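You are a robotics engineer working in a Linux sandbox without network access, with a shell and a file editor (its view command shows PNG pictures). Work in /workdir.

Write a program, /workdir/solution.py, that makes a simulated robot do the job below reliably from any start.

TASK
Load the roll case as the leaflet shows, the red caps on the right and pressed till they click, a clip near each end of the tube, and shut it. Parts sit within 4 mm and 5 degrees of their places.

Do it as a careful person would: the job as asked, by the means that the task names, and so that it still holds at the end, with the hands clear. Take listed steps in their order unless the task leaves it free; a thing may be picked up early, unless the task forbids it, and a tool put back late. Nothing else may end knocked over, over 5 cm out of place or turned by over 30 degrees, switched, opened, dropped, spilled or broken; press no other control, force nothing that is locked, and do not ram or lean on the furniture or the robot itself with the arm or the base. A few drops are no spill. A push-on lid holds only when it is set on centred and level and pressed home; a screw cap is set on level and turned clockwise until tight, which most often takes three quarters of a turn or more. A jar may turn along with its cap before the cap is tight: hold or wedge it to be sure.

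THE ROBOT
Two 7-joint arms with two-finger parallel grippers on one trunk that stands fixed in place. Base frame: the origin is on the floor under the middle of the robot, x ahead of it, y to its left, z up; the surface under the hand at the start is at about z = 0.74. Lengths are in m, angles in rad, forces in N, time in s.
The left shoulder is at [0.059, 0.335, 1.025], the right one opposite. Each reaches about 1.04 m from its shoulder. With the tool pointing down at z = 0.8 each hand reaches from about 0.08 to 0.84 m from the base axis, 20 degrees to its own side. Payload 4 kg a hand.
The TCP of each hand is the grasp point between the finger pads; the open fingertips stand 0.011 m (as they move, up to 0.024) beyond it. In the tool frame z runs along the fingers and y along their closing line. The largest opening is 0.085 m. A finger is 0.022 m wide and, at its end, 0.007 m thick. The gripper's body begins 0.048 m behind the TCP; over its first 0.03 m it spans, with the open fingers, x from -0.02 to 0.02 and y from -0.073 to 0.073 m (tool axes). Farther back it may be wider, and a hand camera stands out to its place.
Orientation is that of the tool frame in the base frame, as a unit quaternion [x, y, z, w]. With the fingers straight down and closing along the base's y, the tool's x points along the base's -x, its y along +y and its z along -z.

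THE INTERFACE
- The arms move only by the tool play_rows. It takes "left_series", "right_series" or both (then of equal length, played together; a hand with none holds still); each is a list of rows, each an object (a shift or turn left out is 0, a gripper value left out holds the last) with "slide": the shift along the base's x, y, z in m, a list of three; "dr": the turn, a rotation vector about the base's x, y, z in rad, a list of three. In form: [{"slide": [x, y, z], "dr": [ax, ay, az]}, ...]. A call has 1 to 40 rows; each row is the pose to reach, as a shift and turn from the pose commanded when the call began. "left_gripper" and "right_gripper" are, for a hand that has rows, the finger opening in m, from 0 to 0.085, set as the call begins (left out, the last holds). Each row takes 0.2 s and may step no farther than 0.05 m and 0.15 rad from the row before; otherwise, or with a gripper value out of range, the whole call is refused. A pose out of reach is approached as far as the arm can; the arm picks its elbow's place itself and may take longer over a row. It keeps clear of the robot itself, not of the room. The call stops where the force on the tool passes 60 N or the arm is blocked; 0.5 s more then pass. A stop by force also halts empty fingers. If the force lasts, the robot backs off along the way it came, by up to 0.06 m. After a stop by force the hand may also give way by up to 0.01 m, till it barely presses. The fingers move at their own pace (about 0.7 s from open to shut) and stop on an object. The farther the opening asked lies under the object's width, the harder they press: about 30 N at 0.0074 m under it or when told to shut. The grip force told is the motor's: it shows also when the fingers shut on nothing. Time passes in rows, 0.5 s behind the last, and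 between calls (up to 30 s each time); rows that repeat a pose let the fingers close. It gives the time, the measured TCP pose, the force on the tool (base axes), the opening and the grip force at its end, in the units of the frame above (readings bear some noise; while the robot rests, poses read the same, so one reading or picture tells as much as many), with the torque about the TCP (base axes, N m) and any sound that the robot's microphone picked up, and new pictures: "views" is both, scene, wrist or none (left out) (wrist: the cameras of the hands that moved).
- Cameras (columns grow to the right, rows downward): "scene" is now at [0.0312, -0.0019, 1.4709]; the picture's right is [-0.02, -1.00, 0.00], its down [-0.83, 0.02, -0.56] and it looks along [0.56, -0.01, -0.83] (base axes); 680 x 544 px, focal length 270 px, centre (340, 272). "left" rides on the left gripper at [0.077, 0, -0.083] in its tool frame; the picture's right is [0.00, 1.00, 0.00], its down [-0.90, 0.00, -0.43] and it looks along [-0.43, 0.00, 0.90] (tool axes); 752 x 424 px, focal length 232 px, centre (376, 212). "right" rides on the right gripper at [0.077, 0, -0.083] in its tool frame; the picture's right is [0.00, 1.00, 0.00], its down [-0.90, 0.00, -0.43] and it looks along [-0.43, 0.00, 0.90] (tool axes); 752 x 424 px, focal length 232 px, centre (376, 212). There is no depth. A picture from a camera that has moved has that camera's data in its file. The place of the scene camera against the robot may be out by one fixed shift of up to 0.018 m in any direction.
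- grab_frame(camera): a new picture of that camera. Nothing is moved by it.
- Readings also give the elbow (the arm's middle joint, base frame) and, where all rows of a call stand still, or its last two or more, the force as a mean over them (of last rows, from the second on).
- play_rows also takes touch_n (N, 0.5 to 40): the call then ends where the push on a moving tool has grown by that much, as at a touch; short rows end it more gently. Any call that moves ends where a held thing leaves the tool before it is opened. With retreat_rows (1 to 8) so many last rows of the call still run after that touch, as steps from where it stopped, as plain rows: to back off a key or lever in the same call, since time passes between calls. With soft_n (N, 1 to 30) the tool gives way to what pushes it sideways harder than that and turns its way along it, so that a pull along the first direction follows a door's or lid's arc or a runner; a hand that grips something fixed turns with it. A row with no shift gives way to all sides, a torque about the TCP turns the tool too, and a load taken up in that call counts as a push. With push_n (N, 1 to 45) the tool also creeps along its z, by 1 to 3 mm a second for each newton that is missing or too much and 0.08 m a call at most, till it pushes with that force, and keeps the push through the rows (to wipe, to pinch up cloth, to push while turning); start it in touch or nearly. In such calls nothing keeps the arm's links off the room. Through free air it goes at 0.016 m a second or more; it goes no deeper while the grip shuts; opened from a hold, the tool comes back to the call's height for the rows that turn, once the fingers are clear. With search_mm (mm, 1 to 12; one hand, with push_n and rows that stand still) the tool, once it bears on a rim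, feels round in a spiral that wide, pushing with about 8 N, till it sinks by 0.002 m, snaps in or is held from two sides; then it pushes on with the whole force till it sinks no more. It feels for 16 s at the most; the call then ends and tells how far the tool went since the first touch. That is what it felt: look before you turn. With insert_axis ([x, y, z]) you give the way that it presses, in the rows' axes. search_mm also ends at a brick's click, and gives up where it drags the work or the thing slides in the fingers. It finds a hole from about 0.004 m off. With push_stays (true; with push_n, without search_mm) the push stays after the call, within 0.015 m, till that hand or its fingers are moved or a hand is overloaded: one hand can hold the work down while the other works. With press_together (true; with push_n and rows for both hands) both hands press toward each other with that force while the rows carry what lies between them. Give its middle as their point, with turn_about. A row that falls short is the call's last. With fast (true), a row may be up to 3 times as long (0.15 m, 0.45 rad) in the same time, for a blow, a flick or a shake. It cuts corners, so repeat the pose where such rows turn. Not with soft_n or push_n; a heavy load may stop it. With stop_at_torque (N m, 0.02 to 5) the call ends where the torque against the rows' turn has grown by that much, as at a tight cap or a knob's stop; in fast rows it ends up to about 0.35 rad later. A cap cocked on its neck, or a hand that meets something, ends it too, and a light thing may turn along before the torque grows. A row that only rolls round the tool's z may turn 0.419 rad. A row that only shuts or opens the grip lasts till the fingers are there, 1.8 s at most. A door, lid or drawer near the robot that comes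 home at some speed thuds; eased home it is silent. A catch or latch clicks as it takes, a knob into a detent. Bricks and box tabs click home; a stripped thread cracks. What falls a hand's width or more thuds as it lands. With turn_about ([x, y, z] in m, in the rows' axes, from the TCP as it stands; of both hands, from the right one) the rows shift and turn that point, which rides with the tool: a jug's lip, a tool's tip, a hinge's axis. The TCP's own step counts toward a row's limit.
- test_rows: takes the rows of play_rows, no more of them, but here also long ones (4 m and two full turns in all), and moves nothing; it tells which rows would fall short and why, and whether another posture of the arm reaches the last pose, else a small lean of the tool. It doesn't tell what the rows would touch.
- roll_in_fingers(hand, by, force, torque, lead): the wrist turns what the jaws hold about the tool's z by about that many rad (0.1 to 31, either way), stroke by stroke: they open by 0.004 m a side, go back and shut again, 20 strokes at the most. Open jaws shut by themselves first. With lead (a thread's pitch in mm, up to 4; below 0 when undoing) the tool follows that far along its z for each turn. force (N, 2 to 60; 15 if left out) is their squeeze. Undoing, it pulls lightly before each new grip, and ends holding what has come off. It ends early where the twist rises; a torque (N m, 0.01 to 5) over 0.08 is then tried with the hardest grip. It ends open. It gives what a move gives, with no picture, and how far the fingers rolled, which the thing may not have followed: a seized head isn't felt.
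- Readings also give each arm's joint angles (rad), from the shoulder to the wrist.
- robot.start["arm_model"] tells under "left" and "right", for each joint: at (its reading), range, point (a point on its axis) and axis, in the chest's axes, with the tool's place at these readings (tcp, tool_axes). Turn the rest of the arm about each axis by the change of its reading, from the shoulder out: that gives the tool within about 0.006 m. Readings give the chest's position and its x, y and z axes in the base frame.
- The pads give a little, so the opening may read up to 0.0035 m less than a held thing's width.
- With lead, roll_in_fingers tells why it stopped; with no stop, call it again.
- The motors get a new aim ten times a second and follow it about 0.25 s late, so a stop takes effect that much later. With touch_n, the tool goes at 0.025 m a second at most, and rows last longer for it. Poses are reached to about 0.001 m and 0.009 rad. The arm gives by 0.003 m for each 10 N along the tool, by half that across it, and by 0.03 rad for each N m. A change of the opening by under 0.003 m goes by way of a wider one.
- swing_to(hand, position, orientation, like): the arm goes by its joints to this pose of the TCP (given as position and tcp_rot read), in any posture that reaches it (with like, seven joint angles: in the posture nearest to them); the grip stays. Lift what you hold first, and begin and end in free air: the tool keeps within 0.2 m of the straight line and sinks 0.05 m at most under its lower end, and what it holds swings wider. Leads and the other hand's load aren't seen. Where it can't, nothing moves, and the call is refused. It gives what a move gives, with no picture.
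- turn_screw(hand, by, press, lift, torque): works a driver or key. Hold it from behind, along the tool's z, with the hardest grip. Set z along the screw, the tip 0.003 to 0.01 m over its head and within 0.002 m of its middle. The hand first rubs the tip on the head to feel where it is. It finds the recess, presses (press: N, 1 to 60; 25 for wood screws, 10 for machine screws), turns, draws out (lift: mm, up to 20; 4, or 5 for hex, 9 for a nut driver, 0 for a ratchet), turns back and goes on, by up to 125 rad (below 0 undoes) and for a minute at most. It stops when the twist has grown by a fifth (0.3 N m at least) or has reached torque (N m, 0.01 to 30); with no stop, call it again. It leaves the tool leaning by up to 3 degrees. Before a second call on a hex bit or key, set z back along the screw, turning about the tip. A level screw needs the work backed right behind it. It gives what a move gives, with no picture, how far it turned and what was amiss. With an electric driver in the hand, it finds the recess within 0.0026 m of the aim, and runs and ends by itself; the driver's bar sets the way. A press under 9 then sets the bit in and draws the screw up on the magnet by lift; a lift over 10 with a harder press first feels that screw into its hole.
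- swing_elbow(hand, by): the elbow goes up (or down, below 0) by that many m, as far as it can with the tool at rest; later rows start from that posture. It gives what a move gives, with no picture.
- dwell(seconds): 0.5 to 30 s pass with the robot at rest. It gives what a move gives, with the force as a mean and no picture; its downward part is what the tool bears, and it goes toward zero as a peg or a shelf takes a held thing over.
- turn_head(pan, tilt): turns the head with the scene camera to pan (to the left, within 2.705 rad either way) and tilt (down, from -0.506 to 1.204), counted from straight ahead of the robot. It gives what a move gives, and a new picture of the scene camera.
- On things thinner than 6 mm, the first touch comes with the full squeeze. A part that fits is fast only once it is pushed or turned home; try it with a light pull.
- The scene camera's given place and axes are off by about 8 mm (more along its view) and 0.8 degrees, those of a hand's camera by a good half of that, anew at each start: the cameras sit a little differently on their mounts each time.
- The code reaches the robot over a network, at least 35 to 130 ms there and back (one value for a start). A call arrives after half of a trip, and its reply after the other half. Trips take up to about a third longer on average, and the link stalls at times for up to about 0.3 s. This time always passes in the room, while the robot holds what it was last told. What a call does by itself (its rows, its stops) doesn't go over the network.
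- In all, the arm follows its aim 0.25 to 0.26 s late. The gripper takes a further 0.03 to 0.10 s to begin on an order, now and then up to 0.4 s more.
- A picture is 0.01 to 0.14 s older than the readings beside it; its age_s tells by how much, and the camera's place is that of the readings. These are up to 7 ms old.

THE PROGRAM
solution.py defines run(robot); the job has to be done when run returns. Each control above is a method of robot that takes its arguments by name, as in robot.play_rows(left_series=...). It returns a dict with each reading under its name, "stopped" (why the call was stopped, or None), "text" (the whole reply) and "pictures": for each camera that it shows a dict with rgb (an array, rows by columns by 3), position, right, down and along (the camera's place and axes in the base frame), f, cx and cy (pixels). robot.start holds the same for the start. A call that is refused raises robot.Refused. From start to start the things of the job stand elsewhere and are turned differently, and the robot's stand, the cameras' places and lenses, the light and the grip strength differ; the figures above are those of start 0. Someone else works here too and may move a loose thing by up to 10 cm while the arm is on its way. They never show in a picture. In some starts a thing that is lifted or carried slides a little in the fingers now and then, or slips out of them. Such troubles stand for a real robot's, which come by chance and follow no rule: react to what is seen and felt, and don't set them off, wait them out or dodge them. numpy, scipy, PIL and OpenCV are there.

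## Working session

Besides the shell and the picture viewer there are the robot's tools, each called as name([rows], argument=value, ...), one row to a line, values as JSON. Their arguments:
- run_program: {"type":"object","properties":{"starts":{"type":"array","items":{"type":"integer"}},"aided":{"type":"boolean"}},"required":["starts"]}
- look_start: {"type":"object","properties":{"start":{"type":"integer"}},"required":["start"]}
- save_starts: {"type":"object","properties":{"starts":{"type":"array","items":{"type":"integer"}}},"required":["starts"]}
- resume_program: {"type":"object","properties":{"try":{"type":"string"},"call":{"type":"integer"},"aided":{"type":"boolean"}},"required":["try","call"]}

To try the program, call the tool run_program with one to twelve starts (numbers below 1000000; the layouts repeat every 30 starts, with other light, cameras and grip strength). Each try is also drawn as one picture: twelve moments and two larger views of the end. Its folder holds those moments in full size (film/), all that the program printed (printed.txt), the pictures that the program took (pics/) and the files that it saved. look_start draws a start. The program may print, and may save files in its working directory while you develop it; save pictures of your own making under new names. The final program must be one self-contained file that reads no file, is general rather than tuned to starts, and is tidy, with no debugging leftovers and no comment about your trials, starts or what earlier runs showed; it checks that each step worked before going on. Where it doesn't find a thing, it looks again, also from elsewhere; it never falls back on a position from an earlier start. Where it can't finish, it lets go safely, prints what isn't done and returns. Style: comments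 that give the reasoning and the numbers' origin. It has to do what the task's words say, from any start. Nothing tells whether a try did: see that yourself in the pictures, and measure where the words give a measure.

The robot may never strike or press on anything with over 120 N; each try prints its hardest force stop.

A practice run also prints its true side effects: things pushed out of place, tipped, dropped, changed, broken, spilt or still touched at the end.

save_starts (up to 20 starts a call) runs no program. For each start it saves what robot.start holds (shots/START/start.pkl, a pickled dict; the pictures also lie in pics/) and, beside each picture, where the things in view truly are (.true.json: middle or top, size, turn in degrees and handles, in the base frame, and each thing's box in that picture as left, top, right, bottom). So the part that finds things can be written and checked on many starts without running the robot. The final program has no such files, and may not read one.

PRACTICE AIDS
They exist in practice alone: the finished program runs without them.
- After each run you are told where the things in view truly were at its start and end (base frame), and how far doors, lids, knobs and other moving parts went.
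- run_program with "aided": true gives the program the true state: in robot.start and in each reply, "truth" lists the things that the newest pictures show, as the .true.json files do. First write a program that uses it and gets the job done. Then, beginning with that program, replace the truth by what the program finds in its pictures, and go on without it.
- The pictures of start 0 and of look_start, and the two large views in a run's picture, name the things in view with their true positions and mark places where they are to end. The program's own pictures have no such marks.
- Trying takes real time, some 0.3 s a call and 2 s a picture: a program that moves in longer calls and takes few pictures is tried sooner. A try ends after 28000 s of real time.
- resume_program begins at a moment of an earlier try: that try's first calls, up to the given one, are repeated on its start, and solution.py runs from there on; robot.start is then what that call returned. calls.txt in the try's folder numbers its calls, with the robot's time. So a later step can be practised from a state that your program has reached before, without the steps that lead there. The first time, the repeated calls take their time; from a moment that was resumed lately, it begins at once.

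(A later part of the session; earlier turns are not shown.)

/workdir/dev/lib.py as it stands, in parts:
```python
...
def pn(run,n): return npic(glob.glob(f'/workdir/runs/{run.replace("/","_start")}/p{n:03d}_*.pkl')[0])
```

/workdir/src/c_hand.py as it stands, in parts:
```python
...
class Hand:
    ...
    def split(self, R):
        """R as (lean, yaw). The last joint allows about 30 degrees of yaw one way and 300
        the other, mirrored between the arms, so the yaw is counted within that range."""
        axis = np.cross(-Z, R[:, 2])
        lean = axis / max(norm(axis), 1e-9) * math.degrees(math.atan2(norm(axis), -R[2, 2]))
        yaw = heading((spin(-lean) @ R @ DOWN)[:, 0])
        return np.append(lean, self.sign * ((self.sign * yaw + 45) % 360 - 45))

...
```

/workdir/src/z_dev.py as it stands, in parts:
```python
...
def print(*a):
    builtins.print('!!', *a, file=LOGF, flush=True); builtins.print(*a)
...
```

```bash
cd /workdir; cat src/a_base.py src/b_parts.py src/c_hand.py
```

```text
import math

import cv2
import numpy as np
from scipy import ndimage, optimize
from scipy.spatial.transform import Rotation

# Lengths are in mm and angles in degrees, except where the robot is spoken to.
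TABLE = 740.0
X, Y, Z = np.eye(3)
DOWN = np.diag([-1.0, 1.0, -1.0])       # fingers straight down, closing along the base's y


class Trouble(Exception):
    """A step did not work out. It may be tried again."""


def vec(*values):
    return np.array(values, float)


def norm(v):
    return float(np.linalg.norm(v))


def unit(v):
    return v / norm(v)


def spin(vector):
    """Rotation matrix of a rotation vector in degrees."""
    return Rotation.from_rotvec(np.radians(vector)).as_matrix()


def spin_of(matrix):
    return np.degrees(Rotation.from_matrix(matrix).as_rotvec())


def heading(v):
    return math.degrees(math.atan2(v[1], v[0]))


def across(axis, lean=0.0):
    """Tool axes for gripping a rod from above: x along it, then rolled round it by lean."""
    z = spin(axis * lean) @ unit(axis * axis[2] - Z)
    return np.column_stack([axis, np.cross(z, axis), z])


def round_about(distance, a, b):
    """Shifts to try one after another: none, then this far to six sides in the plane of a and b."""
    return [0 * a] + [distance * (a * math.cos(t) + b * math.sin(t)) for t in np.radians((0, 180, 60, 240, 120, 300))]


class Pose:
    """A frame: origin p and axes R (as columns)."""

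    def __init__(self, p, R):
        self.p, self.R = np.asarray(p, float), R

    def at(self, *xyz):
        return self.p + self.R @ vec(*xyz)

    def world(self, points):
        return self.p + np.asarray(points) @ self.R.T

    def local(self, points):
        return (np.asarray(points) - self.p) @ self.R

    def moved(self, shift):
        return Pose(self.p + shift, self.R)

    def back(self, distance):
        return self.moved(-distance * self.R[:, 2])


def placing(offset, point, R):
    """The tool pose with axes R that brings a spot given in tool axes to a point."""
    return Pose(point - R @ offset, R)


# ---------------------------------------------------------------- the parts
# The case's frame: origin on the table under its middle, x to the hinge, y to the left.

WALL, RIM = 162.0, 68.0                 # outer face and top of the side walls, 5 mm thick
SLOT_Z, CRADLE_Z = 44.0, 36.0           # axis of a spindle in its slots, of a roll in its cradle
POCKET_X, POCKET_Z = -90.0, 51.5        # axis of the tube in its pockets
HINGE, LID, LID_OPEN = vec(112, 0, 68), 227.0, 112.0
CLIP_Y = 113.0                          # the clips' middles in the leaflet's view from above
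HEAD = 14.0                             # length of a spindle's head
FINGER = 23.0                           # nearly shut fingertips stand this far beyond the TCP


class Kind:
    """A sort of part. All are cylinders."""

    def __init__(self, name, width, length):
        self.name, self.width, self.length = name, width, length


PAPER = Kind("parchment roll", 38, 300)
FOIL = Kind("aluminium foil roll", 37, 300)
FILM = Kind("clear film roll", 37, 300)
SPINDLE = Kind("roll spindle", 12, 356)
TUBE = Kind("guide tube", 14, 310)
CAP = Kind("spindle cap", 26, 20)
CLIP = Kind("guide clip", 21.5, 30)
LANES = ((PAPER, 79.0), (FOIL, 21.0), (FILM, -37.0))    # the leaflet's order, and x of the slots


class Part:
    """A cylinder's middle and axis. The axis points to a spindle's tip and a cap's mouth.
    The score tells how clearly it was seen."""

    def __init__(self, kind, p, axis, score=0.0):
        self.kind, self.p, self.axis, self.score = kind, p, axis, score

    def end(self, side=1):
        return self.p + self.axis * side * self.kind.length / 2

    def within(self, frame):
        return Part(self.kind, frame.local(self.p), self.axis @ frame.R)

    def out_of(self, frame):
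        return Part(self.kind, frame.world(self.p), frame.R @ self.axis)

    def toward(self, direction):
        return Part(self.kind, self.p, self.axis * (1 if self.axis @ direction >= 0 else -1), self.score)

    def gripped(self, tool):
        """The part in tool axes, once the flat pads have centred and squared it."""
        return Part(self.kind, tool.local(self.p) * (1, 0, 1), unit(self.axis @ tool.R * (1, 0, 1)))


def carrying(held, p, axis, lean):
    """The tool pose that gives a part held as `held` (tool axes) the middle p and this axis."""
    in_tool = np.column_stack([held.axis, Y, np.cross(held.axis, Y)])
    return placing(held.p, p, across(axis, lean) @ in_tool.T)


# ---------------------------------------------------------------- the arms

POSTURE = vec(-1.5, 0.65, -1.3, 1.4, 0.6, 1.6, 1.5)     # joint angles of either arm when parked


class Hand:
    """One arm with its gripper and camera."""

    def __init__(self, robot, side, reading):
        self.robot, self.side, self.reading = robot, side, reading
        self.sign = 1 if side == "left" else -1
        self.shoulder = vec(59, 335 * self.sign, 1025)
        self.rest = vec(400, 600 * self.sign, 1070)     # out of the other arm's way and the head's sight
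        self.aim = self.pose                # where the tool was last asked to be
        self.mount = np.zeros(6)            # the camera's error on its mount
        self.heard = ""
        self.trail = []                     # while it holds something: its way through free air since the grip

    @property
    def pose(self):
        return Pose(1000 * np.array(self.reading[self.side + "_position"]),
                    Rotation.from_quat(self.reading[self.side + "_tcp_rot"]).as_matrix())

    @property
    def gap(self):
        return 1000 * self.reading[self.side + "_finger_gap"]

    @property
    def force(self):
        return np.array(self.reading[self.side + "_ft_force"])

    @property
    def parked(self):
        return norm(self.aim.p - self.rest) < 5

    def split(self, R):
        """R as (lean, yaw). The last joint allows about 30 degrees of yaw one way and 300
        the other, mirrored between the arms, so the yaw is counted within that range."""
        axis = np.cross(-Z, R[:, 2])
        lean = axis / max(norm(axis), 1e-9) * math.degrees(math.atan2(norm(axis), -R[2, 2]))
        yaw = heading((spin(-lean) @ R @ DOWN)[:, 0])
        return np.append(lean, self.sign * ((self.sign * yaw + 45) % 360 - 45))

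    def path(self, way, step, about):
        """Poses row by row through the waypoints; the spot `about` (tool axes) goes straight."""
        poses, last = [], self.aim
        for goal in way:
            a, b = self.split(last.R), self.split(goal.R)
            p, q = last.world(about), goal.world(about)
            angle = math.radians(norm(b[:3] - a[:3]) + abs(b[3] - a[3]))
            count = math.ceil(max(1, angle / 0.14 - 0.02, (norm(q - p) + angle * norm(about)) / step))
            for share in np.arange(1, count + 1) / count:
                c = a + (b - a) * share
                pose = placing(about, p + (q - p) * share, spin(c[:3]) @ spin(Z * c[3]) @ DOWN)
                poses.append(self.drawn_in(pose, max(200, self.stretch(last), self.stretch(goal))))
            last = goal
        return poses

    def series(self, poses, origin):
        rows, last = [], np.zeros(3)
        for pose in poses:
            turn = spin_of(pose.R @ origin.R.T)
            if norm(turn - last) > 180:     # past half a turn the vector has flipped
                turn -= 360 * unit(turn)
            rows.append({"slide": ((pose.p - origin.p) / 1000).tolist(), "dr": np.radians(turn).tolist()})
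            last = turn
        return {self.side + "_series": rows}

    def play(self, poses, origin, **options):
        """One call of rows. Tells whether it ran to its end."""
        reply = self.robot.play_rows(**self.series(poses, origin), **options)
        self.reading.update(reply)
        self.heard += " ".join(line for line in reply["text"].splitlines() if line.startswith("heard"))
        stop = reply["stopped"] or ""
        if stop or "out of reach" in reply["text"]:
            self.aim = self.pose
            # Fingertips that only rode on a thing are also told that it has left them.
            if "as much as was asked" not in stop and (self.trail or "left the tool" not in stop):
                raise Trouble(f"the {self.side} hand stopped short: {stop or 'out of reach'}")
        if self.trail and self.gap < 4:
            raise Trouble(f"the {self.side} hand has lost what it held")
        return not stop

    def go(self, *way, grip=None, step=45, touch=None, hold=0, about=np.zeros(3)):
        """Move through the waypoints. False if a touch (in N) ended the move early."""
        if norm(self.aim.p - self.pose.p) > 15:     # a stop of the other arm has shifted this one
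            self.aim = self.pose
        poses = self.path(way, step, about)
        poses += poses[-1:] * hold
        options = {} if touch is None else {"touch_n": touch}
        if grip is not None:
            options[self.side + "_gripper"] = grip / 1000
        for first in range(0, len(poses), 20):      # 20 rows keep a call's turn under 180 degrees
            rows = poses[first:first + 20]
            if not self.play(rows, self.aim, **options):
                return False
            self.aim = rows[-1]
        return True

    def grip(self, opening):
        self.go(self.aim, grip=opening)
        self.trail = [] if opening else [self.aim]

    def lift(self, *way):
        self.go(*way)
        self.trail += way

    def settle(self, about=np.zeros(3), within=0.8):
        """Friction in the joints leaves the tool a few mm off; ask again for what is missing.
        The correction stays in force for the moves that follow."""
        goal = self.aim
        for _ in range(4):
            if norm(goal.world(about) - self.pose.world(about)) < within:
                break
            self.aim = self.pose
            self.go(goal, hold=1)

    def stretch(self, pose):
        """How far the wrist, 310 mm behind the TCP, is from the middle of its range (mm).
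        It can be 245 to 735 mm from the shoulder."""
        return abs(norm(pose.back(310).p - self.shoulder) - 490)

    def drawn_in(self, pose, limit=200):
        """The pose, shifted level toward the shoulder if the arm would be stretched too far."""
        out = pose.back(310).p - self.shoulder
        allowed = math.sqrt(max((490 + limit) ** 2 - out[2] ** 2, 0))
        return pose.moved(-unit(out * vec(1, 1, 0)) * max(0.0, norm(out[:2]) - allowed))

    def can(self, *way):
        """Whether the arm can follow the waypoints from where it is."""
        if any(self.stretch(pose) > 232 for pose in way):
            return False
        poses = self.path(way, 150, np.zeros(3))
        poses = [poses[k] for k in np.unique(np.linspace(0, len(poses) - 1, 40).round().astype(int))]
        reply = self.robot.test_rows(**self.series(poses, self.aim))
        return not reply.get(self.side + " hand would fall short")

    def choose(self, ways):
        """The first of several lists of waypoints that the arm can follow."""
        ways = list(ways)
        for way in ways:
            if self.can(*way):
                return way
        self.park()                         # which also sets the arm's posture right
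        for way in ways:
            if self.can(*way):
                return way
        raise Trouble(f"out of the {self.side} hand's reach")

    def rise(self, height=TABLE + 190):
        """The pose straight above the present one at which it is safe to travel."""
        return self.aim.moved(Z * max(0.0, height - self.aim.p[2]))

    def swivel(self):
        """How far the elbow is swung outward from its highest place (degrees), and how far
        that place is above the middle of the elbow's circle (mm)."""
        line = unit(self.pose.back(310).p - self.shoulder)
        out = unit(np.cross(Z, line))
        up = np.cross(line, out)
        elbow = 1000 * np.array(self.reading[self.side + "_elbow"]) - self.shoulder
        return (math.degrees(math.atan2(elbow @ out * self.sign, elbow @ up)),
                math.hypot(elbow @ out, elbow @ up) * up[2])

    def trim_elbow(self):
        """Rows let the elbow drift. Over the top, the shoulder or the wrist turns inside out
        and runs into its stops later, so the elbow is kept some 45 degrees outward."""
        angle, height = self.swivel()
        if 3 < angle < 33 or angle > 70 and self.aim.R[2, 2] < -0.8:
            by = height * (math.cos(math.radians(47)) - math.cos(math.radians(angle)))
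            self.reading.update(self.robot.swing_elbow(hand=self.side, by=by / 1000))

    def travel(self, *way, grip=None):
        """A long move through free air. The elbow drifts about as far as the arm turns round the
        shoulder, so it is trimmed every 20 degrees of that, or every six rows."""
        def bearing(pose):
            return heading(pose.back(310).p - self.shoulder)

        poses = self.path(way, 45, np.zeros(3))
        while poses:
            count = 1
            while count < min(6, len(poses)) and abs(bearing(poses[count]) - bearing(self.aim)) < 20:
                count += 1
            self.trim_elbow()
            self.go(*poses[:count], grip=grip, step=48)
            if self.trail:
                self.trail += poses[:count]
            del poses[:count]
        self.trim_elbow()

    def swing_home(self):
        """Go to the resting place by the joints, which sets the arm's posture right."""
        for yaw in (135, 45, 225):
            pose = Pose(self.rest, spin(Z * yaw * self.sign) @ DOWN)
            try:
                self.reading.update(self.robot.swing_to(
                    hand=self.side, position=(pose.p / 1000).tolist(), like=POSTURE.tolist(),
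                    orientation=Rotation.from_matrix(pose.R).as_quat().tolist()))
            except self.robot.Refused:
                continue
            self.aim = pose
            return

    def park(self):
        if self.swivel()[0] < 3 and self.aim.p[0] < 400:    # rows cannot bring the elbow back over the top
            self.go(self.rise(1020))
            self.swing_home()
        if not self.parked:
            yaw = np.clip(self.sign * self.split(self.aim.R)[3], 0, 230) * self.sign
            try:
                self.travel(self.rise(), Pose(self.rest, spin(Z * yaw) @ DOWN))
            except Trouble:
                pass                        # a joint is at its end; the swing gets round that
        angles = np.array(self.reading[self.side + "_joint angles"])
        if abs(angles - POSTURE)[:6].max() > 0.9 or angles[6] < -2 or not self.parked:
            self.swing_home()
```

```bash
cd /workdir; cat src/d1_picture.py src/d3_rods.py; ls runs/036_start81/ | head -30
```

```text
# ---------------------------------------------------------------- pictures

def grid(origin, down, right, rows, columns):
    """Points origin + r * down + c * right for all given r and c."""
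    return origin + np.asarray(rows)[:, None, None] * down + np.asarray(columns)[None, :, None] * right


def steps(half, step=1.0):
    """Evenly spaced values from -half to half, with 0 among them."""
    return np.arange(-round(half / step), round(half / step) + 1) * step


def peak(values, places):
    """The place of the greatest value, between the samples if need be."""
    k = int(np.argmax(values))
    if 0 < k < len(values) - 1:
        a, b, c = values[k - 1:k + 2]
        return places[k] + (places[1] - places[0]) * (a - c) / min(2 * (a - 2 * b + c), -1e-9)
    return places[k]


class Picture:
    """A pinhole camera's picture. `mount` corrects the camera's given place (3 shifts, 3 turns)."""

    def __init__(self, shot, mount):
        self.rgb = np.asarray(shot["rgb"], np.float32)
        self.given = Pose(1000 * np.array(shot["position"]),
                          np.column_stack([shot["right"], shot["down"], shot["along"]]))
        self.f, self.centre = shot["f"], vec(shot["cx"], shot["cy"]) - 0.5
        self.correct(mount)

    def correct(self, mount):
        self.eye = Pose(self.given.world(mount[:3]), self.given.R @ spin(mount[3:]))

    def pixels(self, points):
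        q = self.eye.local(points)
        return self.centre + self.f * q[..., :2] / np.maximum(q[..., 2:], 1)

    def spot(self, pixel, z):
        """Where the ray of a pixel meets the height z."""
        ray = self.eye.R @ np.append((pixel - self.centre) / self.f, 1)
        return self.eye.p + ray * (z - self.eye.p[2]) / min(ray[2], -0.01)

    def colours(self, points):
        """The colours seen at a grid of points."""
        return cv2.remap(self.rgb, self.pixels(points).astype(np.float32), None, cv2.INTER_LINEAR,
                         borderMode=cv2.BORDER_REPLICATE)

    def shows(self, points):
        """Which points are in the picture. In a hand's, the gripper fills the rows below 240."""
        u, v = np.moveaxis(self.pixels(points), -1, 0)
        height, width = self.rgb.shape[:2]
        return (u > 1) & (u < width - 2) & (v > 1) & (v < (height - 2 if height > 500 else 240))


def meeting(pictures, points):
    """Where the cameras' rays through one point each come nearest to each other."""
    rays = [unit(point - picture.eye.p) for picture, point in zip(pictures, points)]
    off_ray = [np.eye(3) - np.outer(ray, ray) for ray in rays]
    level = np.outer(Z, Z) * 1e-3           # a single ray leaves the height as it is
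    return np.linalg.solve(sum(off_ray) + level, sum(m @ p for m, p in zip(off_ray, points)) + level @ points[0])


# ---------------------------------------------------------------- finding rods

def spot_rods(picture, kind, centre, reach, turn=90, toward=X):
    """Level rods of about this kind's size that are lighter than the ground on both sides,
    with their middles within reach of the centre and at its height. The clearest comes first."""
    inner, outer = round(kind.width / 6 - 1), round(kind.width / 3.2 + 2)
    ss, ts = steps(reach + 150, 5), steps(reach + 40, 2)
    peaks = []
    for angle in steps(turn, 2):
        axis = spin(Z * angle) @ toward
        points = grid(centre, axis, np.cross(Z, axis), ss, ts)
        red = cv2.blur(picture.colours(points)[..., 0], (3, 1))     # both trays are darkest in red
        on = np.minimum(np.roll(red, inner, 1), np.roll(red, -inner, 1))
        beside = np.maximum(np.roll(red, outer, 1), np.roll(red, -outer, 1))
        ridge = np.maximum(1 - beside / (on + 1), -0.2) * picture.shows(points)
        score = cv2.blur(ridge, (1, round(kind.length / 10) * 2 - 1)) * (np.hypot(*np.ix_(ss, ts)) < reach)
        for i, j in np.argwhere((score > 0.15) & (score == cv2.dilate(score, np.ones((41, 9))))):
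            peaks.append(Part(kind, points[i, j], axis, score[i, j]))
    rods = []
    for rod in sorted(peaks, key=lambda rod: -rod.score):
        if all(norm(np.cross(rod.p - other.p, other.axis)) > kind.width + 12 or norm(rod.p - other.p) > 250
               for other in rods):
            rods.append(rod)
    return rods


def facing(picture, rod):
    """Unit vectors square to a rod: toward the camera, and across the line of sight."""
    side = unit(np.cross(rod.axis, rod.p - picture.eye.p))
    return np.cross(rod.axis, side), side


def fit_sides(picture, rod, plane, span, reach):
    """The rod, shifted and turned within a plane (given by its normal) till both of its
    outlines lie on edges. Only the stretch `span` along it is looked at."""
    front, side = facing(picture, rod)
    radius = rod.kind.width / 2
    half = round(2 * radius / math.sqrt(1 - (radius / ((picture.eye.p - rod.p) @ front)) ** 2))
    ss, ts = np.arange(*span, 2.0), steps(half / 2 + reach + 3, 0.5)
    points = grid(rod.p, rod.axis, side, ss, ts)
    slope = cv2.GaussianBlur(np.gradient(picture.colours(points), axis=1), (0, 0), 1, sigmaY=1.5)
    # The root lets a faint edge all along count for more than a bright gleam here and there.
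    edge = np.sqrt(np.minimum(np.linalg.norm(slope, axis=2), 30)) * picture.shows(points)
    pair = np.sqrt(edge[:, :-2 * half] * edge[:, 2 * half:])
    seen = pair[:, pair.shape[1] // 2] > 0
    if seen.sum() < 15:
        return Part(rod.kind, rod.p, rod.axis)
    ss, pair, shifts = ss[seen], pair[seen], steps(reach, 0.5)
    share = np.linspace(0, 1, len(ss))
    columns = 2 * (shifts[:, None, None] * (1 - share) + shifts[None, :, None] * share + reach + 3)
    fit = ndimage.map_coordinates(pair, np.broadcast_arrays(np.arange(len(ss)), columns), order=1).mean(2)
    i, j = np.unravel_index(fit.argmax(), fit.shape)
    ends = []
    for s, t in ((ss[0], peak(fit[:, j], shifts)), (ss[-1], peak(fit[i], shifts))):
        ray = rod.p + rod.axis * s + side * t - picture.eye.p
        ends.append(picture.eye.p + ray * ((rod.p - picture.eye.p) @ plane) / (ray @ plane))
    axis = unit(ends[1] - ends[0])
    return Part(rod.kind, ends[0] - axis * ss[0], axis, fit[i, j])


def fit_level(top, slanted, rod):
    """A loose rod's line. The height of its tray's rests is more exact than two views give it,
    unless it lies beside them, or is the tube and rides up to 8 mm higher on its clips."""
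    rod = fit_sides(top, rod, Z, (-135, 135), 6)
    rise = meeting((top, slanted), (rod.p, fit_sides(slanted, rod, Z, (-90, 90), 10).p))[2] - rod.p[2]
    if rise < -8 or 3 < rise < 12 and rod.kind.width < 20:
        rod.p = top.spot(top.pixels(rod.p), max(rod.p[2] + rise - 1, TABLE + rod.kind.width / 2))
    return rod


def skin(picture, rod, ss, arc):
    """Points on the rod's surface within `arc` degrees of the line that faces the camera."""
    front, side = facing(picture, rod)
    angles = np.radians(steps(arc, 10))
    ring = rod.kind.width / 2 * (np.outer(np.cos(angles), front) + np.outer(np.sin(angles), side))
    return rod.p + np.outer(ss, rod.axis)[:, None] + ring


def fit_ends(picture, rod, marks, reach):
    """The rod, shifted along itself till edges cross it at the marks (mm from its middle)."""
    shifts, fits = steps(reach, 0.5), []
    for mark in marks:
        points = skin(picture, rod, mark + shifts, 40)
        step = np.gradient(picture.colours(points).mean(1), axis=0) * picture.shows(points).all(1)[:, None]
        fits.append(np.sqrt(np.linalg.norm(ndimage.gaussian_filter1d(step, 2, axis=0), axis=1)))
    joint = np.prod([ndimage.maximum_filter1d(fit, 7) + fit / 10 for fit in fits], axis=0)
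    near = abs(shifts - shifts[joint.argmax()]) <= 3
    shift = np.mean([peak(fit[near], shifts[near]) for fit in fits])
    return Part(rod.kind, rod.p + rod.axis * shift, rod.axis, min(fit[near].max() for fit in fits))


def fit_held(picture, rod, tool):
    """A held rod, from the sight of its end. It may have sagged about the line between the pads,
    or slid a little, but it stays in their plane."""
    half, grip = rod.kind.length / 2, (tool.p - rod.p) @ rod.axis
    pivot, fits = rod.p + rod.axis * grip, []
    for angle in steps(15):
        for slid in (-4, 0, 4):
            axis = spin(tool.R[:, 1] * angle) @ rod.axis
            guess = Part(rod.kind, pivot + tool.R[:, 2] * slid - axis * grip, axis)
            sides = fit_sides(picture, guess, tool.R[:, 1], (max(half - 170, 30), half - 12), 3)
            fit = fit_ends(picture, sides, (half,), 15)
            fit.score = (sides.score - max(norm(np.cross(fit.p - pivot, fit.axis)) - 3, 0) / 10) * fit.score ** 0.25
            fits.append(fit)
    return max(fits, key=lambda fit: fit.score)


def tell_apart(picture, rod, wanted):
    """The rod with its ends fitted. A thin one is the tube, which is fetched last, or a spindle,
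    whose bright shaft is 32 mm longer. In the tray a spindle's dark head is toward the robot."""
    if rod.kind.width > 20:
        return fit_ends(picture, rod, (-150, 150), 25)
    tube = fit_ends(picture, Part(TUBE, rod.p, rod.axis), (-155, 155), 35)
    shaft = fit_ends(picture, rod, (-171, 171), 35)
    if wanted is TUBE or tube.score > shaft.score:
        return tube
    axis = shaft.toward(X).axis
    return Part(SPINDLE, shaft.p - axis * HEAD / 2, axis, shaft.score)


def sort_rolls(rods, pictures):
    """Give the rolls their kinds. The parchment is tan. The foil mirrors the dark tray, and is
    darker than the film; the film is loaded last, so a lone white roll is the film."""
    def colour(rod):
        return np.mean([picture.colours(skin(picture, rod, steps(110, 4), 70)).mean((0, 1)) for picture in pictures], 0)

    rolls = sorted((rod for rod in rods if rod.kind.width > 20), key=lambda rod: -colour(rod)[0])
    whites = [FILM, FOIL]
    for rod in rolls:
        red, _, blue = colour(rod)
        rod.kind = PAPER if blue < 0.65 * red else whites.pop(0) if whites else None
    return rods
calls.txt
film
film.png
log.txt
p001_scene_survey.pkl
p002_scene_survey.pkl
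p003_right_viewsofprint.pkl
p004_right_viewsofprint.pkl
p005_right_viewsofprint.pkl
p006_right_viewsofprint.pkl
p007_right_viewsofprint.pkl
p008_left_viewsofprint.pkl
p009_left_viewsofprint.pkl
p010_left_viewsofprint.pkl
p011_left_viewsofprint.pkl
p012_left_viewsofprint.pkl
p013_scene_checkcase.pkl
p014_scene_followcase.pkl
p015_scene_rod.pkl
p016_left_rodamong.pkl
p017_left_rodamong.pkl
p018_left_confirm.pkl
p019_right_heldrod.pkl
p020_scene_checkcase.pkl
p021_scene_followcase.pkl
p022_scene_rod.pkl
p023_right_rodamong.pkl
p024_right_rodamong.pkl
p025_left_confirm.pkl
p026_right_heldrod.pkl
```

```bash
cd /workdir; cat src/d5_sight.py; cat dev/lib.py dev/m.py
```

```text
# ---------------------------------------------------------------- where to look from

EYE = Pose(vec(77, 0, -83), spin(Y * -25.5) @ np.column_stack([Y, -X, Z]))     # in the tool's axes
GAZE = spin(Y * -8) @ Z                 # the middle of what the gripper leaves in sight
WORKPLACE = vec(480, 0, TABLE)          # with 620 mm round it, all that the hands can reach
HEAD_TURNS = ((0, 0.95), (0.35, 0.85), (-0.35, 1.05))


class Sight:
    """Finds things: roughly with the head's camera, then closely with a hand's."""

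    def __init__(self, robot, left, right):
        self.robot, self.left, self.right = robot, left, right
        self.case, self.empty, self.lid_touched = None, True, False
        self.head_error = np.zeros(3)
        self.watched = self.marks = None    # the case's pose as the head sees it, and its edges' contrasts

    def look(self, hand):
        return Picture(self.robot.grab_frame(camera=hand.side)["pictures"][hand.side], hand.mount)

    def overviews(self):
        """Pictures of the table, each with the head turned elsewhere."""
        for pan, tilt in HEAD_TURNS:
            picture = Picture(self.robot.turn_head(pan=pan, tilt=tilt)["pictures"]["scene"], np.zeros(6))
            picture.correct(np.append(self.head_error @ picture.given.R, np.zeros(3)))
            yield picture

    def view(self, hand, target, yaws, distance, aside=0.0):
        """A picture of the target from above, the camera `aside` along the fingers' closing line.
        The hand takes the first yaw that suits, and leans if the arm is too short or too long."""
        level = unit((target - hand.shoulder) * vec(1, 1, 0))
        poses = []
        for lean in (0, 15, -15, 30):
            for yaw in yaws:
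                R = spin(np.cross(level, Z) * lean) @ spin(Z * yaw) @ DOWN
                poses.append(placing(EYE.p + GAZE * distance - Y * aside, target, R))
        hand.go(hand.rise(), grip=85)
        hand.travel(*hand.choose([pose.moved(Z * max(0, TABLE + 190 - pose.p[2])), pose] for pose in poses
                                 if hand.stretch(pose) < 220 and self.clear_of_case(pose, 85)))
        return self.look(hand)

    def clear_of_case(self, pose, opening):
        """Whether the fingers, their links and the camera keep off the case and its open lid."""
        corners = [(11, opening / 2 + 7, FINGER - 12 * (opening / 85) ** 2), (11, opening / 2 + 14, -15), (20, opening / 2 + 35, -35),
                   (20, 73, -48), (45, 45, -120)]
        points = [(x * i, y * j, z) for x, y, z in corners for i in (1, -1) for j in (1, -1)]
        x, y, z = self.case.local(pose.world(points + [(100, 25, -70), (100, -25, -70)])).T
        box = (abs(x) < 110) & (abs(y) < WALL + 22) & (z < np.where((x < -100) & (abs(y) < WALL - 8), 40, RIM + 4))
        lid = (x > HINGE[0] - 15 + 0.4 * (z - RIM)) & (abs(y) < WALL + 15) & (z < RIM + LID)
        return not (box | lid).any()

    def on_table(self, part):
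        """Whether a part is neither in the case nor one of the pictures on the leaflet behind it."""
        x, y, _ = self.case.local(part.p)
        return x < 130 and (x < -112 or abs(y) > WALL + 30) and part.p[0] > 150 and abs(part.p[1]) < 540

    def survey(self):
        """Find the case, and by it the errors of all three cameras."""
        for picture in self.overviews():
            try:
                rough = self.case = find_print(picture, Pose(WORKPLACE, np.eye(3)), 260, 40)
                break
            except Trouble:
                continue
        else:
            raise Trouble("the case is not in sight")
        self.watched, _, self.marks = fit_case(next(self.overviews()), rough, 2, 1)
        views = [self.views_of_print(hand) for hand in (self.right, self.left)]
        self.check_case()
        self.case, (self.right.mount, self.left.mount), misfit = adjust(self.case, views)
        if misfit > 0.6:
            raise Trouble("the views of the case do not agree")
        self.head_error += self.case.p - rough.p
        self.watched = self.watched.moved(self.case.p - rough.p)

    def case_moved(self, least):
        """Where the head sees the case, if that is clearly more than `least` mm from before.
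        The head's errors are the same in both sights, so the difference is good to 1 mm."""
        if self.lid_touched or not self.watched:    # half of the watched edges are the open lid's
            return None
        picture, before = next(self.overviews()), self.watched
        _, stayed, _ = fit_case(picture, before, 0, 0, self.marks)
        if stayed < 0.95:
            now, score, _ = fit_case(picture, before, 112, 16, self.marks)
            if score > stayed + 0.03 and max(norm(now.at(0, y, 0) - before.at(0, y, 0)) for y in (-WALL, WALL)) > least:
                return now
        return None

    def check_case(self):
        """An arm may hide much of the case, so only a large move counts."""
        if self.case_moved(8):
            raise Trouble("the case has been moved")

    def follow_case(self):
        """With both arms aside: find the case again if it has been moved."""
        before, now = self.watched, self.case_moved(2)
        if now and self.empty:
            self.survey()
        elif now:
            self.case, self.watched = Pose(self.case.p + now.p - before.p, now.R @ before.R.T @ self.case.R), now

    def views_of_print(self, hand):
        """Turned and leaning views, the highest first: they tell a camera's error from the case's."""
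        views = []
        for x, y, z, yaw, lean in ((-20, 0, 150, 0, 10), (-40, 30, 100, 30, 10), (-10, -50, 150, 90, 0),
                                   (-50, 20, 120, 150, 0), (-20, 0, 95, 90, 22), (0, 10, 105, 0, 25)):
            pose = Pose(self.case.at(x, y * hand.sign, z),
                        self.case.R @ spin(Y * -lean) @ spin(Z * yaw * hand.sign) @ DOWN)
            pose = hand.drawn_in(pose, 215)
            if not (self.clear_of_case(pose, 85) and hand.can(pose)):
                continue
            hand.travel(pose, grip=85)
            picture = self.look(hand)
            try:
                self.case = find_print(picture, self.case, 110, 10)
            except Trouble:
                continue
            letters = find_letters(picture, self.case)
            if len(letters) >= 5:
                views.append((picture, letters))
        hand.park()
        if len(views) < 3:
            raise Trouble(f"the {hand.side} camera cannot read the case's print")
        return views

    def rod(self, kind):
        """A loose roll, spindle or tube; of several, the leftmost."""
        thick = kind.width > 20
        like, level = (FOIL, Z * 22) if thick else (SPINDLE, Z * 24)    # axes' heights in the trays
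        for turn, picture in zip((30, 90, 90), self.overviews()):
            rough = [rod for rod in spot_rods(picture, like, WORKPLACE + level, 620, turn)
                     if rod.score > 10 / turn and self.on_table(rod)]
            while rough:
                first = rough[0]
                group = [rod for rod in rough[:4] if norm(rod.p - first.p) < 170 and abs(rod.axis @ first.axis) > 0.98]
                rough = [rod for rod in rough if rod not in group]
                hand = self.left if first.p[1] > 0 else self.right
                try:
                    return hand, self.rod_among(hand, kind, group)
                except Trouble:
                    hand.park()
        raise Trouble(f"no {kind.name} is in sight")

    def rod_among(self, hand, kind, group):
        """Look at some rods from two places, the picture's long side along them."""
        like, axis = group[0].kind, group[0].toward(X).axis
        middle = (max(group, key=lambda rod: rod.p[1]).p + min(group, key=lambda rod: rod.p[1]).p) / 2
        yaws = [heading(axis) + 90 * hand.sign, heading(axis) - 90 * hand.sign]
        top = self.view(hand, middle, yaws, 270)
        slanted = self.view(hand, middle, [heading(axis), heading(axis) + 180], 300, 110 * hand.sign)
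        rods = [tell_apart(top, fit_level(top, slanted, rod), kind)
                for rod in spot_rods(top, like, middle, 130, 6, axis)[:len(group) + 1] if rod.score > 0.3]
        rods = [rod for rod in sort_rolls(rods, (top, slanted)) if rod.kind is kind and rod.score > 1.5]
        if not rods:
            raise Trouble(f"none of these is the {kind.name}")
        return max(rods, key=lambda rod: rod.p[1])

    def held_rod(self, holder, observer, held):
        """How a rod sits in the holder's fingers. The other hand looks at its end from the front,
        where the plain lid is behind it."""
        kind, tool = held.kind, holder.pose
        part = held.out_of(tool).toward(-Y * holder.sign)
        ways = []
        for lean in (50, 42, 34):
            for distance, yaw in ((215, 0), (215, 20), (190, 0)):
                R = self.case.R @ spin(Z * yaw * -observer.sign) @ spin(Y * -lean) @ DOWN
                pose = placing(EYE.p + spin(Y * -17) @ Z * distance, part.end() - part.axis * 25, R)
                ways.append([pose.back(60), pose])
        observer.travel(*observer.choose(ways))
        picture = self.look(observer)
        part = fit_held(picture, part, tool)
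        if part.score < 3.6:
            raise Trouble(f"the {kind.name} is not seen in the {holder.side} hand")
        return part.within(tool).toward(X), picture

    def laid(self, kind, x, z):
        """A roll or the tube as it lies in the case, and the picture of it."""
        part = Part(kind, self.case.at(x, 0, z), self.case.R[:, 1])
        picture = self.view(self.right, part.p, [heading(self.case.R[:, 0])], 215)
        picture.eye = picture.eye.moved(-part.axis * rim_shift(picture, self.case, x + 20))
        part = fit_sides(picture, part, Z, (-135, 135), 10)
        ended = fit_ends(picture, part, (1.5 - kind.length / 2, kind.length / 2 - 1.5), 10)    # its rims are rounded
        if part.score < 2.5:
            raise Trouble(f"the {kind.name} is not seen in its place")
        return ended, picture

    def fitting(self, hand, kind):
        """A loose cap or clip, the one most to this hand's side, and a picture from over it."""
        for least, picture in zip((0.17, 0.14, 0.1), self.overviews()):
            rough = [part for part in spot_fittings(picture, kind, WORKPLACE + Z * 15, 560)
                     if part.score > least and self.on_table(part)]
            for part in sorted(rough[:3], key=lambda part: -part.p[1] * hand.sign):
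                try:
                    return self.fitting_near(hand, part)
                except Trouble:
                    continue
            hand.park()
        raise Trouble(f"no {kind.name} is in sight")

    def fitting_near(self, hand, rough):
        kind = rough.kind
        yaws = [yaw * hand.sign for yaw in (60, 100, 20, 150, 200)]
        slanted = self.view(hand, rough.p, yaws, 170, 100 * hand.sign)
        top = self.view(hand, rough.p, yaws, 180)
        near = [part for part in spot_fittings(top, kind, rough.p, 70) if part.score > 0.09]
        if not near:
            raise Trouble(f"the {kind.name} is gone")
        x, y, _ = min(near, key=lambda part: norm(part.p - rough.p)).p
        guesses = [Part(kind, vec(x, y, TABLE + 2 + kind.length / 2), -Z)]
        guesses += [Part(kind, vec(x, y, TABLE + 2 + kind.width / 2), spin(Z * yaw) @ X) for yaw in range(0, 180, 6)]
        part = max((match_outline(top, guess, 5) for guess in guesses), key=lambda part: part.score)
        axes = [part.axis]
        if part.axis[2] == 0:               # what lies may lean on the tray's rim, by some 15 degrees
            axes = [unit(spin(Z * yaw) @ part.axis + Z * slope) for yaw in (0, -4, 4) for slope in (0, -0.27, 0.27)]
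        part = max((fit_fitting((top, slanted), Part(kind, part.p, axis), 5) for axis in axes), key=lambda part: part.score)
        if part.score < 0.75:
            raise Trouble(f"this is no {kind.name}")
        return part, top

    def confirm(self, hand, part):
        """Someone may have moved the part since it was found."""
        picture = self.look(hand)
        if part.kind.length < 100:
            there = match_outline(picture, part, 4).score > 0.63
        else:
            grip = (hand.pose.p - part.p) @ part.axis
            there = fit_sides(picture, part, Z, (grip - 20, grip + 90), 4).score > 2.5
        if not there:
            raise Trouble(f"the {part.kind.name} has been moved")
import pickle,glob,sys,os,time
for f in ('a_base','b_parts','d1_picture','d2_case','d3_rods','d4_fittings','d5_sight'):
    if os.path.exists(f'/workdir/src/{f}.py'): exec(compile(open(f'/workdir/src/{f}.py').read(),f,'exec'))
from PIL import Image
Z6=np.zeros(6)
def ld(f): return pickle.load(open(f,'rb'))
def files(run,tag): return sorted(glob.glob(f'/workdir/runs/{run}/p*_{tag}.pkl'))
def tcase(truth):
    t=[t for t in truth if t['name']=='roll case'][0]
    return Pose(vec(1000*t['centre'][0],1000*t['centre'][1],TABLE),spin(Z*(t['yaw']+90)))
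def tparts(truth,kind):
    out=[]
    for t in truth:
        if t['name']==kind.name:
            a=spin(Z*(t['yaw']+90))@spin(Y*(t['tilt']-90))@X
            out.append(Part(kind,1000*np.array(t['centre']),a if kind.length>100 or t['tilt']>45 else -Z))
    return out
def shot0(s):
    import json
    p=ld(f'/workdir/shots/{s}/start.pkl')['pictures']['scene']; T={}
    for c in ('scene','left','right'):
        for t in json.load(open(f'/workdir/shots/{s}/pics/000_{c}.true.json'))['things']: T[(t['name'],tuple(t['centre']))]=t
    p['truth']=list(T.values()); return p
def show(ims,cols=1,sc=1,out='/workdir/dev/a.png'):
    ims=[np.clip(i,0,255).astype(np.uint8) for i in ims]
    ims=[cv2.resize(i if i.ndim==3 else np.dstack([i]*3),None,fx=sc,fy=sc,interpolation=cv2.INTER_CUBIC) for i in ims]
    w=max(i.shape[1] for i in ims)+2;h=max(i.shape[0] for i in ims)+2
    W=Image.new('RGB',(w*cols,h*((len(ims)+cols-1)//cols)))
    for k,i in enumerate(ims): W.paste(Image.fromarray(i),(w*(k%cols),h*(k//cols)))
    W.save(out)
np.set_printoptions(precision=2,suppress=True,linewidth=170)
_M={}
def mounts(run):
    if run not in _M:
        t=tcase(ld(files(run,'scene_survey')[0])['truth']); views=[]
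        for side in ('right','left'):
            v=[]
            for f in files(run,side+'_cal'):
                pic=Picture(ld(f),Z6)
                try: L=find_letters(pic,find_print(pic,t,30,4))
                except Trouble: continue
                if len(L)>=5: v.append((pic,L))
            views.append(v)
        c,m,e=adjust(t,views); _M[run]={'right':m[0],'left':m[1],'case':c,'scene':Z6}
    return _M[run]
def pic_of(f):
    p=ld(f); run=f.split('/')[-2]; pic=Picture(p,mounts(run)[p['cam']]); pic.truth=p['truth']; pic.cam=p['cam']
    pic.tools={k:Pose(v[0],v[1]) for k,v in p['tools'].items()}; pic.gaps={k:v[2] for k,v in p['tools'].items()}; pic.name=run[-1]+':'+f.split('/')[-1][1:4]; return pic
RUNS=['021_start0','020_start1']+[f'023_start{k}' for k in range(2,8)]
def npic(f):
    p=ld(f); pic=Picture(p,p['mount']); pic.truth=p['truth']; pic.cam=p['cam']; pic.case=p['case'] and Pose(*p['case'])
    if p['cam']=='scene': pic.correct(np.append(p['head_error']@pic.given.R,np.zeros(3)))
    pic.tools={k:Pose(v[0],v[1]) for k,v in p['tools'].items()}; pic.gaps={k:v[2] for k,v in p['tools'].items()}; pic.name=f.split('/')[-2].replace('_start','/')+':'+f.split('/')[-1][1:4]; return pic
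def pn(run,n): return npic(glob.glob(f'/workdir/runs/{run.replace("/","_start")}/p{n:03d}_*.pkl')[0])
import sys,pickle,glob
from PIL import Image
# m.py scale cols run:n[:crop] ...
sc,cols=float(sys.argv[1]),int(sys.argv[2]);ims=[]
for a in sys.argv[3:]:
    a=a.split(':');f=glob.glob(f'/workdir/runs/{a[0].replace("/","_start")}/p{int(a[1]):03d}_*.pkl')[0]
    im=Image.fromarray(pickle.load(open(f,'rb'))['rgb'])
    if len(a)>2: im=im.crop([int(v) for v in a[2].split(',')])
    ims.append(im.resize((int(im.width*sc),int(im.height*sc)),Image.LANCZOS))
w=max(i.width for i in ims);h=max(i.height for i in ims)
W=Image.new('RGB',(w*cols,h*((len(ims)+cols-1)//cols)))
for k,i in enumerate(ims): W.paste(i,(w*(k%cols),h*(k//cols)))
W.save('/workdir/dev/a.png')
```

```bash
cd /workdir; ls runs/036_start81/ | grep -c pkl; ls runs/036_start81/p08*; python dev/m.py 2 1 036/81:82:150,0,650,240 036/81:87:150,0,650,240; grep -h "SEE held" runs/03[0-9]_*/log.txt | awk '{print $3,$4}' | sort | uniq -c; grep  "SEE held" runs/03[0-9]_*/log.txt | python -c "
import sys,re
for l in sys.stdin:
    m=re.search(r'err \[(.*?)\]',l)
    if m:
        e=[float(v) for v in m.group(1).split()]
        if max(map(abs,e))>2.5: print(l.strip()[5:150])
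"
```

```text
175
runs/036_start81/p080_right_rodamong.pkl
runs/036_start81/p081_right_confirm.pkl
runs/036_start81/p082_left_heldrod.pkl
runs/036_start81/p083_scene_fitting.pkl
runs/036_start81/p084_left_fittingnear.pkl
runs/036_start81/p085_left_fittingnear.pkl
runs/036_start81/p086_left_confirm.pkl
runs/036_start81/p087_left_heldrod.pkl
runs/036_start81/p088_left_heldrod.pkl
runs/036_start81/p089_scene_fitting.pkl
     34 aluminium foil
     33 clear film
    177 guide tube
     34 parchment roll
    115 roll spindle
031_start68/log.txt:SEE held roll spindle [146.3   0.   16.1] [149.1  -0.   12.8] tilt 0.1 err [-0.8 -0.2 -3.8]
031_start68/log.txt:SEE held guide tube [ 1.9  0.  16.9] [-0.7  0.  26.1] tilt 1.9 err [-2.  -0.4  8.9]
031_start74/log.txt:SEE held guide tube [-2.9 -0.  18.1] [ 1.5 -0.  15.3] tilt -4.1 err [ 3.8  0.2 -1.3]
034_start61/log.txt:SEE held aluminium foil roll [ 1.1 -0.  11.7] [2.8 0.  8.4] tilt -0.5 err [-0.1  0.1 -3.3]
034_start63/log.txt:SEE held guide tube [-1.2  0.  15.3] [ 4.6  0.  15.2] tilt -0.7 err [ 4.6  0.1 -1.8]
034_start65/log.txt:SEE held roll spindle [148.    0.   17.3] [151.1  -0.   16.5] tilt 1.2 err [-0.8 -0.  -2.6]
035_start70/log.txt:SEE held guide tube [ 1.5 -0.  18.5] [14.4 -0.  18.9] tilt 0.1 err [-13.6   0.    0.5]
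035_start73/log.txt:SEE held clear film roll [ 0.2 -0.  11.4] [0.7 0.  8. ] tilt 0.6 err [-0.8  0.2 -3.4]
035_start73/log.txt:SEE held guide tube [ 1.3 -0.  11.7] [ 1.2 -0.  11.5] tilt 0.1 err [ 0.4  0.4 -2.9]
035_start75/log.txt:SEE held aluminium foil roll [-1.3 -0.  11.6] [-1.5  0.  13.3] tilt -0.9 err [0.2 0.2 2.7]
035_start76/log.txt:SEE held aluminium foil roll [-0.  -0.  11.3] [0.1 0.  8.1] tilt -0.3 err [-0.2  0.  -3.2]
035_start90/log.txt:SEE held guide tube [ 0.1 -0.  16.4] [ 5.  -0.   9.8] tilt -0.4 err [21.5  0.2  0.6]
035_start90/log.txt:SEE held guide tube [ 5.  -0.   9.8] [-8.  -0.   9.4] tilt -1.1 err [8.6 0.5 0.5]
036_start75/log.txt:SEE held aluminium foil roll [-0.9 -0.  13.8] [-1.   0.  15.7] tilt -1.3 err [-0.1  0.   2.6]
036_start75/log.txt:SEE held guide tube [-0.5  0.  15.3] [-0.5  0.  18.2] tilt 2.7 err [-0.8  0.1  3.2]
036_start75/log.txt:SEE held guide tube [ 2.4  0.  17.6] [ 1.1  0.  19. ] tilt -3.9 err [1.1 0.2 4. ]
036_start77/log.txt:SEE held clear film roll [ 0.   0.  10.8] [1.6 0.  7.6] tilt 0.1 err [ 0.1  0.1 -3.1]
036_start81/log.txt:SEE held guide tube [ 2.1 -0.  15. ] [17.   0.  14.3] tilt -0.5 err [15.5  0.1 -0.8]
```

View /workdir/dev/a.png

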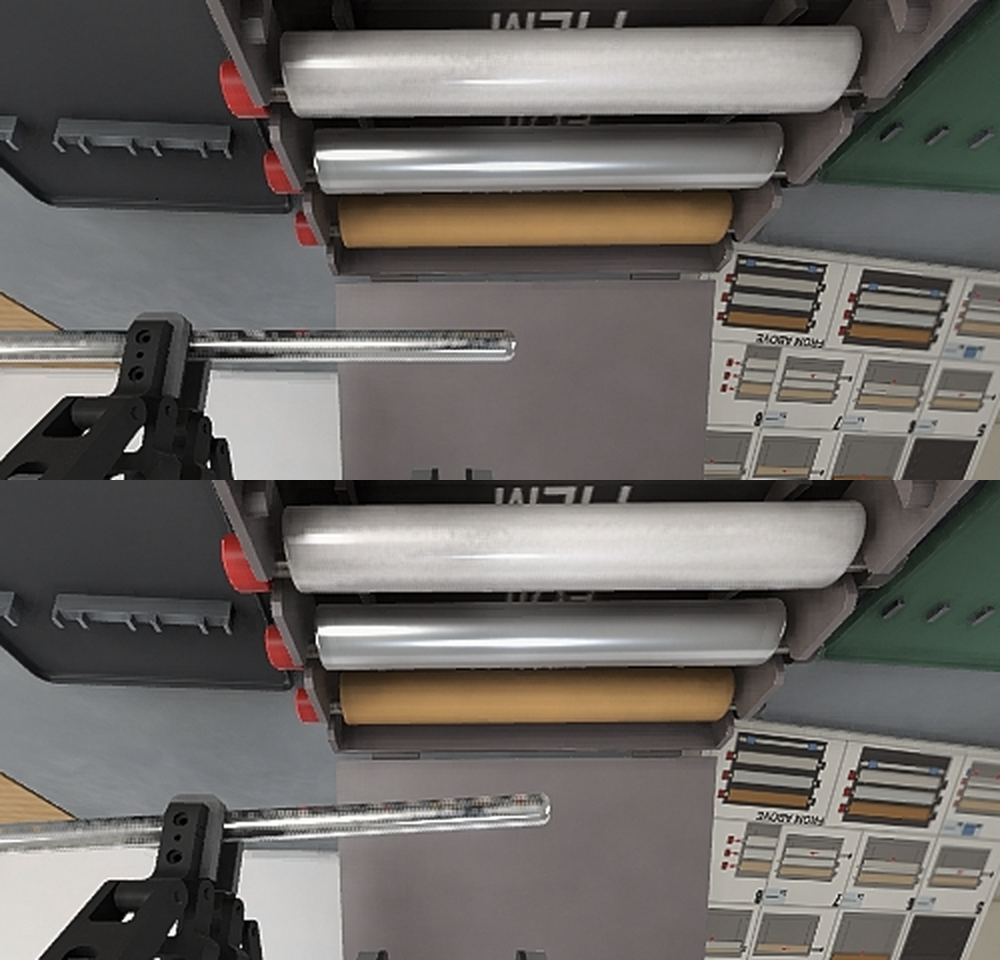

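```bash
cd /workdir; cat src/z_dev.py | head -100; ls runs/03[1-6]_*/p*heldrod.pkl | wc -l; python - <<'E'
exec(open('/workdir/dev/lib.py').read())
p=pn('036/81',82); print([t for t in p.truth if 'tube' in t['name']]); print(p.tools['right'].p,p.gaps)
E
```

```text
# ======== development only
import pickle, builtins, sys, traceback
LOGF = open('log.txt', 'w')
ST = {'n': 0, 'all': [], 'job': None}
np.set_printoptions(precision=1, suppress=True, linewidth=200)
def print(*a):
    builtins.print('!!', *a, file=LOGF, flush=True); builtins.print(*a)
def log(*a):
    builtins.print(*a, file=LOGF, flush=True)
def tparts(kind):
    out = []
    for t in ST['all']:
        if t['name'] == kind.name:
            a = spin(Z * (t['yaw'] + 90)) @ spin(Y * (t['tilt'] - 90)) @ X
            out.append(Part(kind, 1000 * np.array(t['centre']), a if kind.length > 100 or t['tilt'] > 45 else -Z))
    return out
def err(part):
    c = tparts(part.kind)
    return (part.p - min(c, key=lambda q: norm(q.p - part.p)).p) if c else np.full(3, np.nan)
class Spy:
    def __init__(self, robot):
        self.r, self.start, self.Refused, self.calls = robot, robot.start, robot.Refused, 0
    def __getattr__(self, name):
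        def call(**k):
            self.calls += 1
            try:
                reply = getattr(self.r, name)(**k)
            except self.Refused as e:
                log('REFUSED', name, str(e)[:200]); raise
            job = ST['job']
            if reply.get('truth'): ST['all'] = reply['truth']
            if name in ('grab_frame', 'turn_head'):
                cam = k.get('camera', 'scene'); ST['n'] += 1
                f = sys._getframe(1); names = []
                while f and len(names) < 5: names.append(f.f_code.co_name); f = f.f_back
                tag = [n for n in names if n not in ('look', 'view', 'overviews', 'case_moved')][0].replace('_', '')
                p = dict(reply['pictures'][cam]); p.update(truth=reply.get('truth') or [], cam=cam, tag=tag, case=job.case and (job.case.p, job.case.R),
                    tools={h.side: (h.pose.p, h.pose.R, h.gap) for h in (job.left, job.right)}, head_error=job.sight.head_error,
                    mount={'left': job.left.mount, 'right': job.right.mount, 'scene': np.zeros(6)}[cam])
                pickle.dump(p, open(f"p{ST['n']:03d}_{cam}_{tag}.pkl", 'wb')); log(f"  pic {ST['n']} {cam} {tag}")
            elif name == 'test_rows':
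                for s in ('left', 'right'):
                    if reply.get(s + " hand would fall short"): log('   test', s, reply[s + " hand would fall short"][:140])
            else:
                s = k.get('hand') or ('left' if 'left_series' in k else 'right'); hand = getattr(job, s)
                P = Pose(1000 * np.array(reply[s + '_position']), Rotation.from_quat(reply[s + '_tcp_rot']).as_matrix())
                ex = [l[:150] for l in reply['text'].split('\n') if not l.startswith(('time_s', 'left_', 'right_', 'chest', 'head pan')) and 'joints allow' not in l]
                near = ''
                if hand.trail and reply.get('truth'):
                    c = [(norm((P.local(1000 * np.array(t['centre'])) - [0, 0, 15]) * [0.1, 1, 1]), i, t) for i, t in enumerate(reply['truth']) if 'tray' not in t['name'] and 'case' not in t['name']]
                    if c: t = min(c)[2]; near = f" HOLD {t['name'][-8:]} {P.local(1000 * np.array(t['centre']))} t{t['tilt']}"
                log(f"{s[0]} #{self.calls} {name if name != 'play_rows' else ''} {reply['time_s']:.1f} {P.p.round()} F{reply[s + '_ft_force']} g{1000 * reply[s + '_finger_gap']:.1f} q{np.round(reply[s + '_joint angles'], 1).tolist()} s{Hand(self.r, s, reply).swivel()[0]:.0f}{near}", *ex)
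            return reply
        return call
def wrap(cls, name, after=None, before=False):
    old = getattr(cls, name)
    def new(self, *a, **k):
        if before: log('STEP', name, *[getattr(x, 'name', getattr(x, 'side', x)) for x in a], '#', ST['spy'].calls)
        r = old(self, *a, **k)
        if after: after(self, r, *a)
        return r
    new.__name__ = name
    setattr(cls, name, new)
def a_survey(s, r):
    t = [t for t in ST['all'] if t['name'] == 'roll case']
    log('SEE case', s.case.p, round(heading(s.case.R[:, 0]), 2), t and (t[0]['centre'], t[0]['yaw'] + 90), s.left.mount, s.right.mount, s.head_error)
wrap(Sight, 'survey', a_survey)
def tclips(t): return [round(float((c.p - t.p) @ t.axis), 1) for c in tparts(CLIP) if norm(np.cross(c.p - t.p, t.axis)) < 8]
_clip_places, _bears_clip = clip_places, bears_clip
def clip_places(p, t):
    r = _clip_places(p, t); log('SEE clips', np.round(r, 1), 'true', tclips(t)); return r
def bears_clip(p, t):
    r = _bears_clip(p, t); log('SEE bears', r, 'true', tclips(t)); return r
_fit_case = fit_case
def fit_case(p, g, reach, turn, marks=None):
    r = _fit_case(p, g, reach, turn, marks); log('SEE fitcase', reach, g.local(r[0].p)[:2], round(heading((g.R.T @ r[0].R)[:, 0]), 2), round(float(r[1]), 3)); return r
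wrap(Sight, 'rod', lambda s, r, kind: log('SEE rod', kind.name, r[1].p, 'err', err(r[1]), round(r[1].score, 1)))
wrap(Sight, 'held_rod', lambda s, r, h, o, held: log('SEE held', held.kind.name, held.p, r[0].p, 'tilt', round(math.degrees(r[0].axis[2]), 1), 'err', err(r[0].out_of(h.pose)) @ h.pose.R))
wrap(Sight, 'laid', lambda s, r, kind, x, z: log('SEE laid', kind.name, s.case.local(r[0].p), 'err', err(r[0]) @ s.case.R, round(r[0].score, 1)))
wrap(Sight, 'fitting', lambda s, r, h, kind: log('SEE fitting', kind.name, r[0].p, r[0].axis, 'err', err(r[0]), round(r[0].score, 2)))
for n in ('lay_roll', 'thread_spindle', 'push_spindle', 'press_cap', 'centre_rolls', 'fit_tube', 'fit_clip', 'lay_tube', 'place_clips', 'shut_lid', 'withdraw'):
    wrap(Job, n, before=True)
_init = Job.__init__
def init(self, robot):
    _init(self, robot); ST['job'] = self
Job.__init__ = init
_run = run
def run(robot):
    ST['spy'] = Spy(robot)
    try:
        _run(ST['spy'])
    except Exception:
        print(traceback.format_exc()[-700:])
    for k in (PAPER, FOIL, FILM, SPINDLE, CAP, TUBE, CLIP):
        if ST['all'] and ST['job'].case: log('AT', k.name, [ST['job'].case.local(q.p).round(1).tolist() for q in tparts(k)])
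389
[{'name': 'guide tube', 'centre': [0.489, -0.135, 0.941], 'size': [0.014, 0.014, 0.31], 'yaw': 4.0, 'tilt': 90, 'foot_top_z': [0.932, 0.95]}]
[ 488.8 -133.7  956.1] {'left': 6.5, 'right': 13.6}
```

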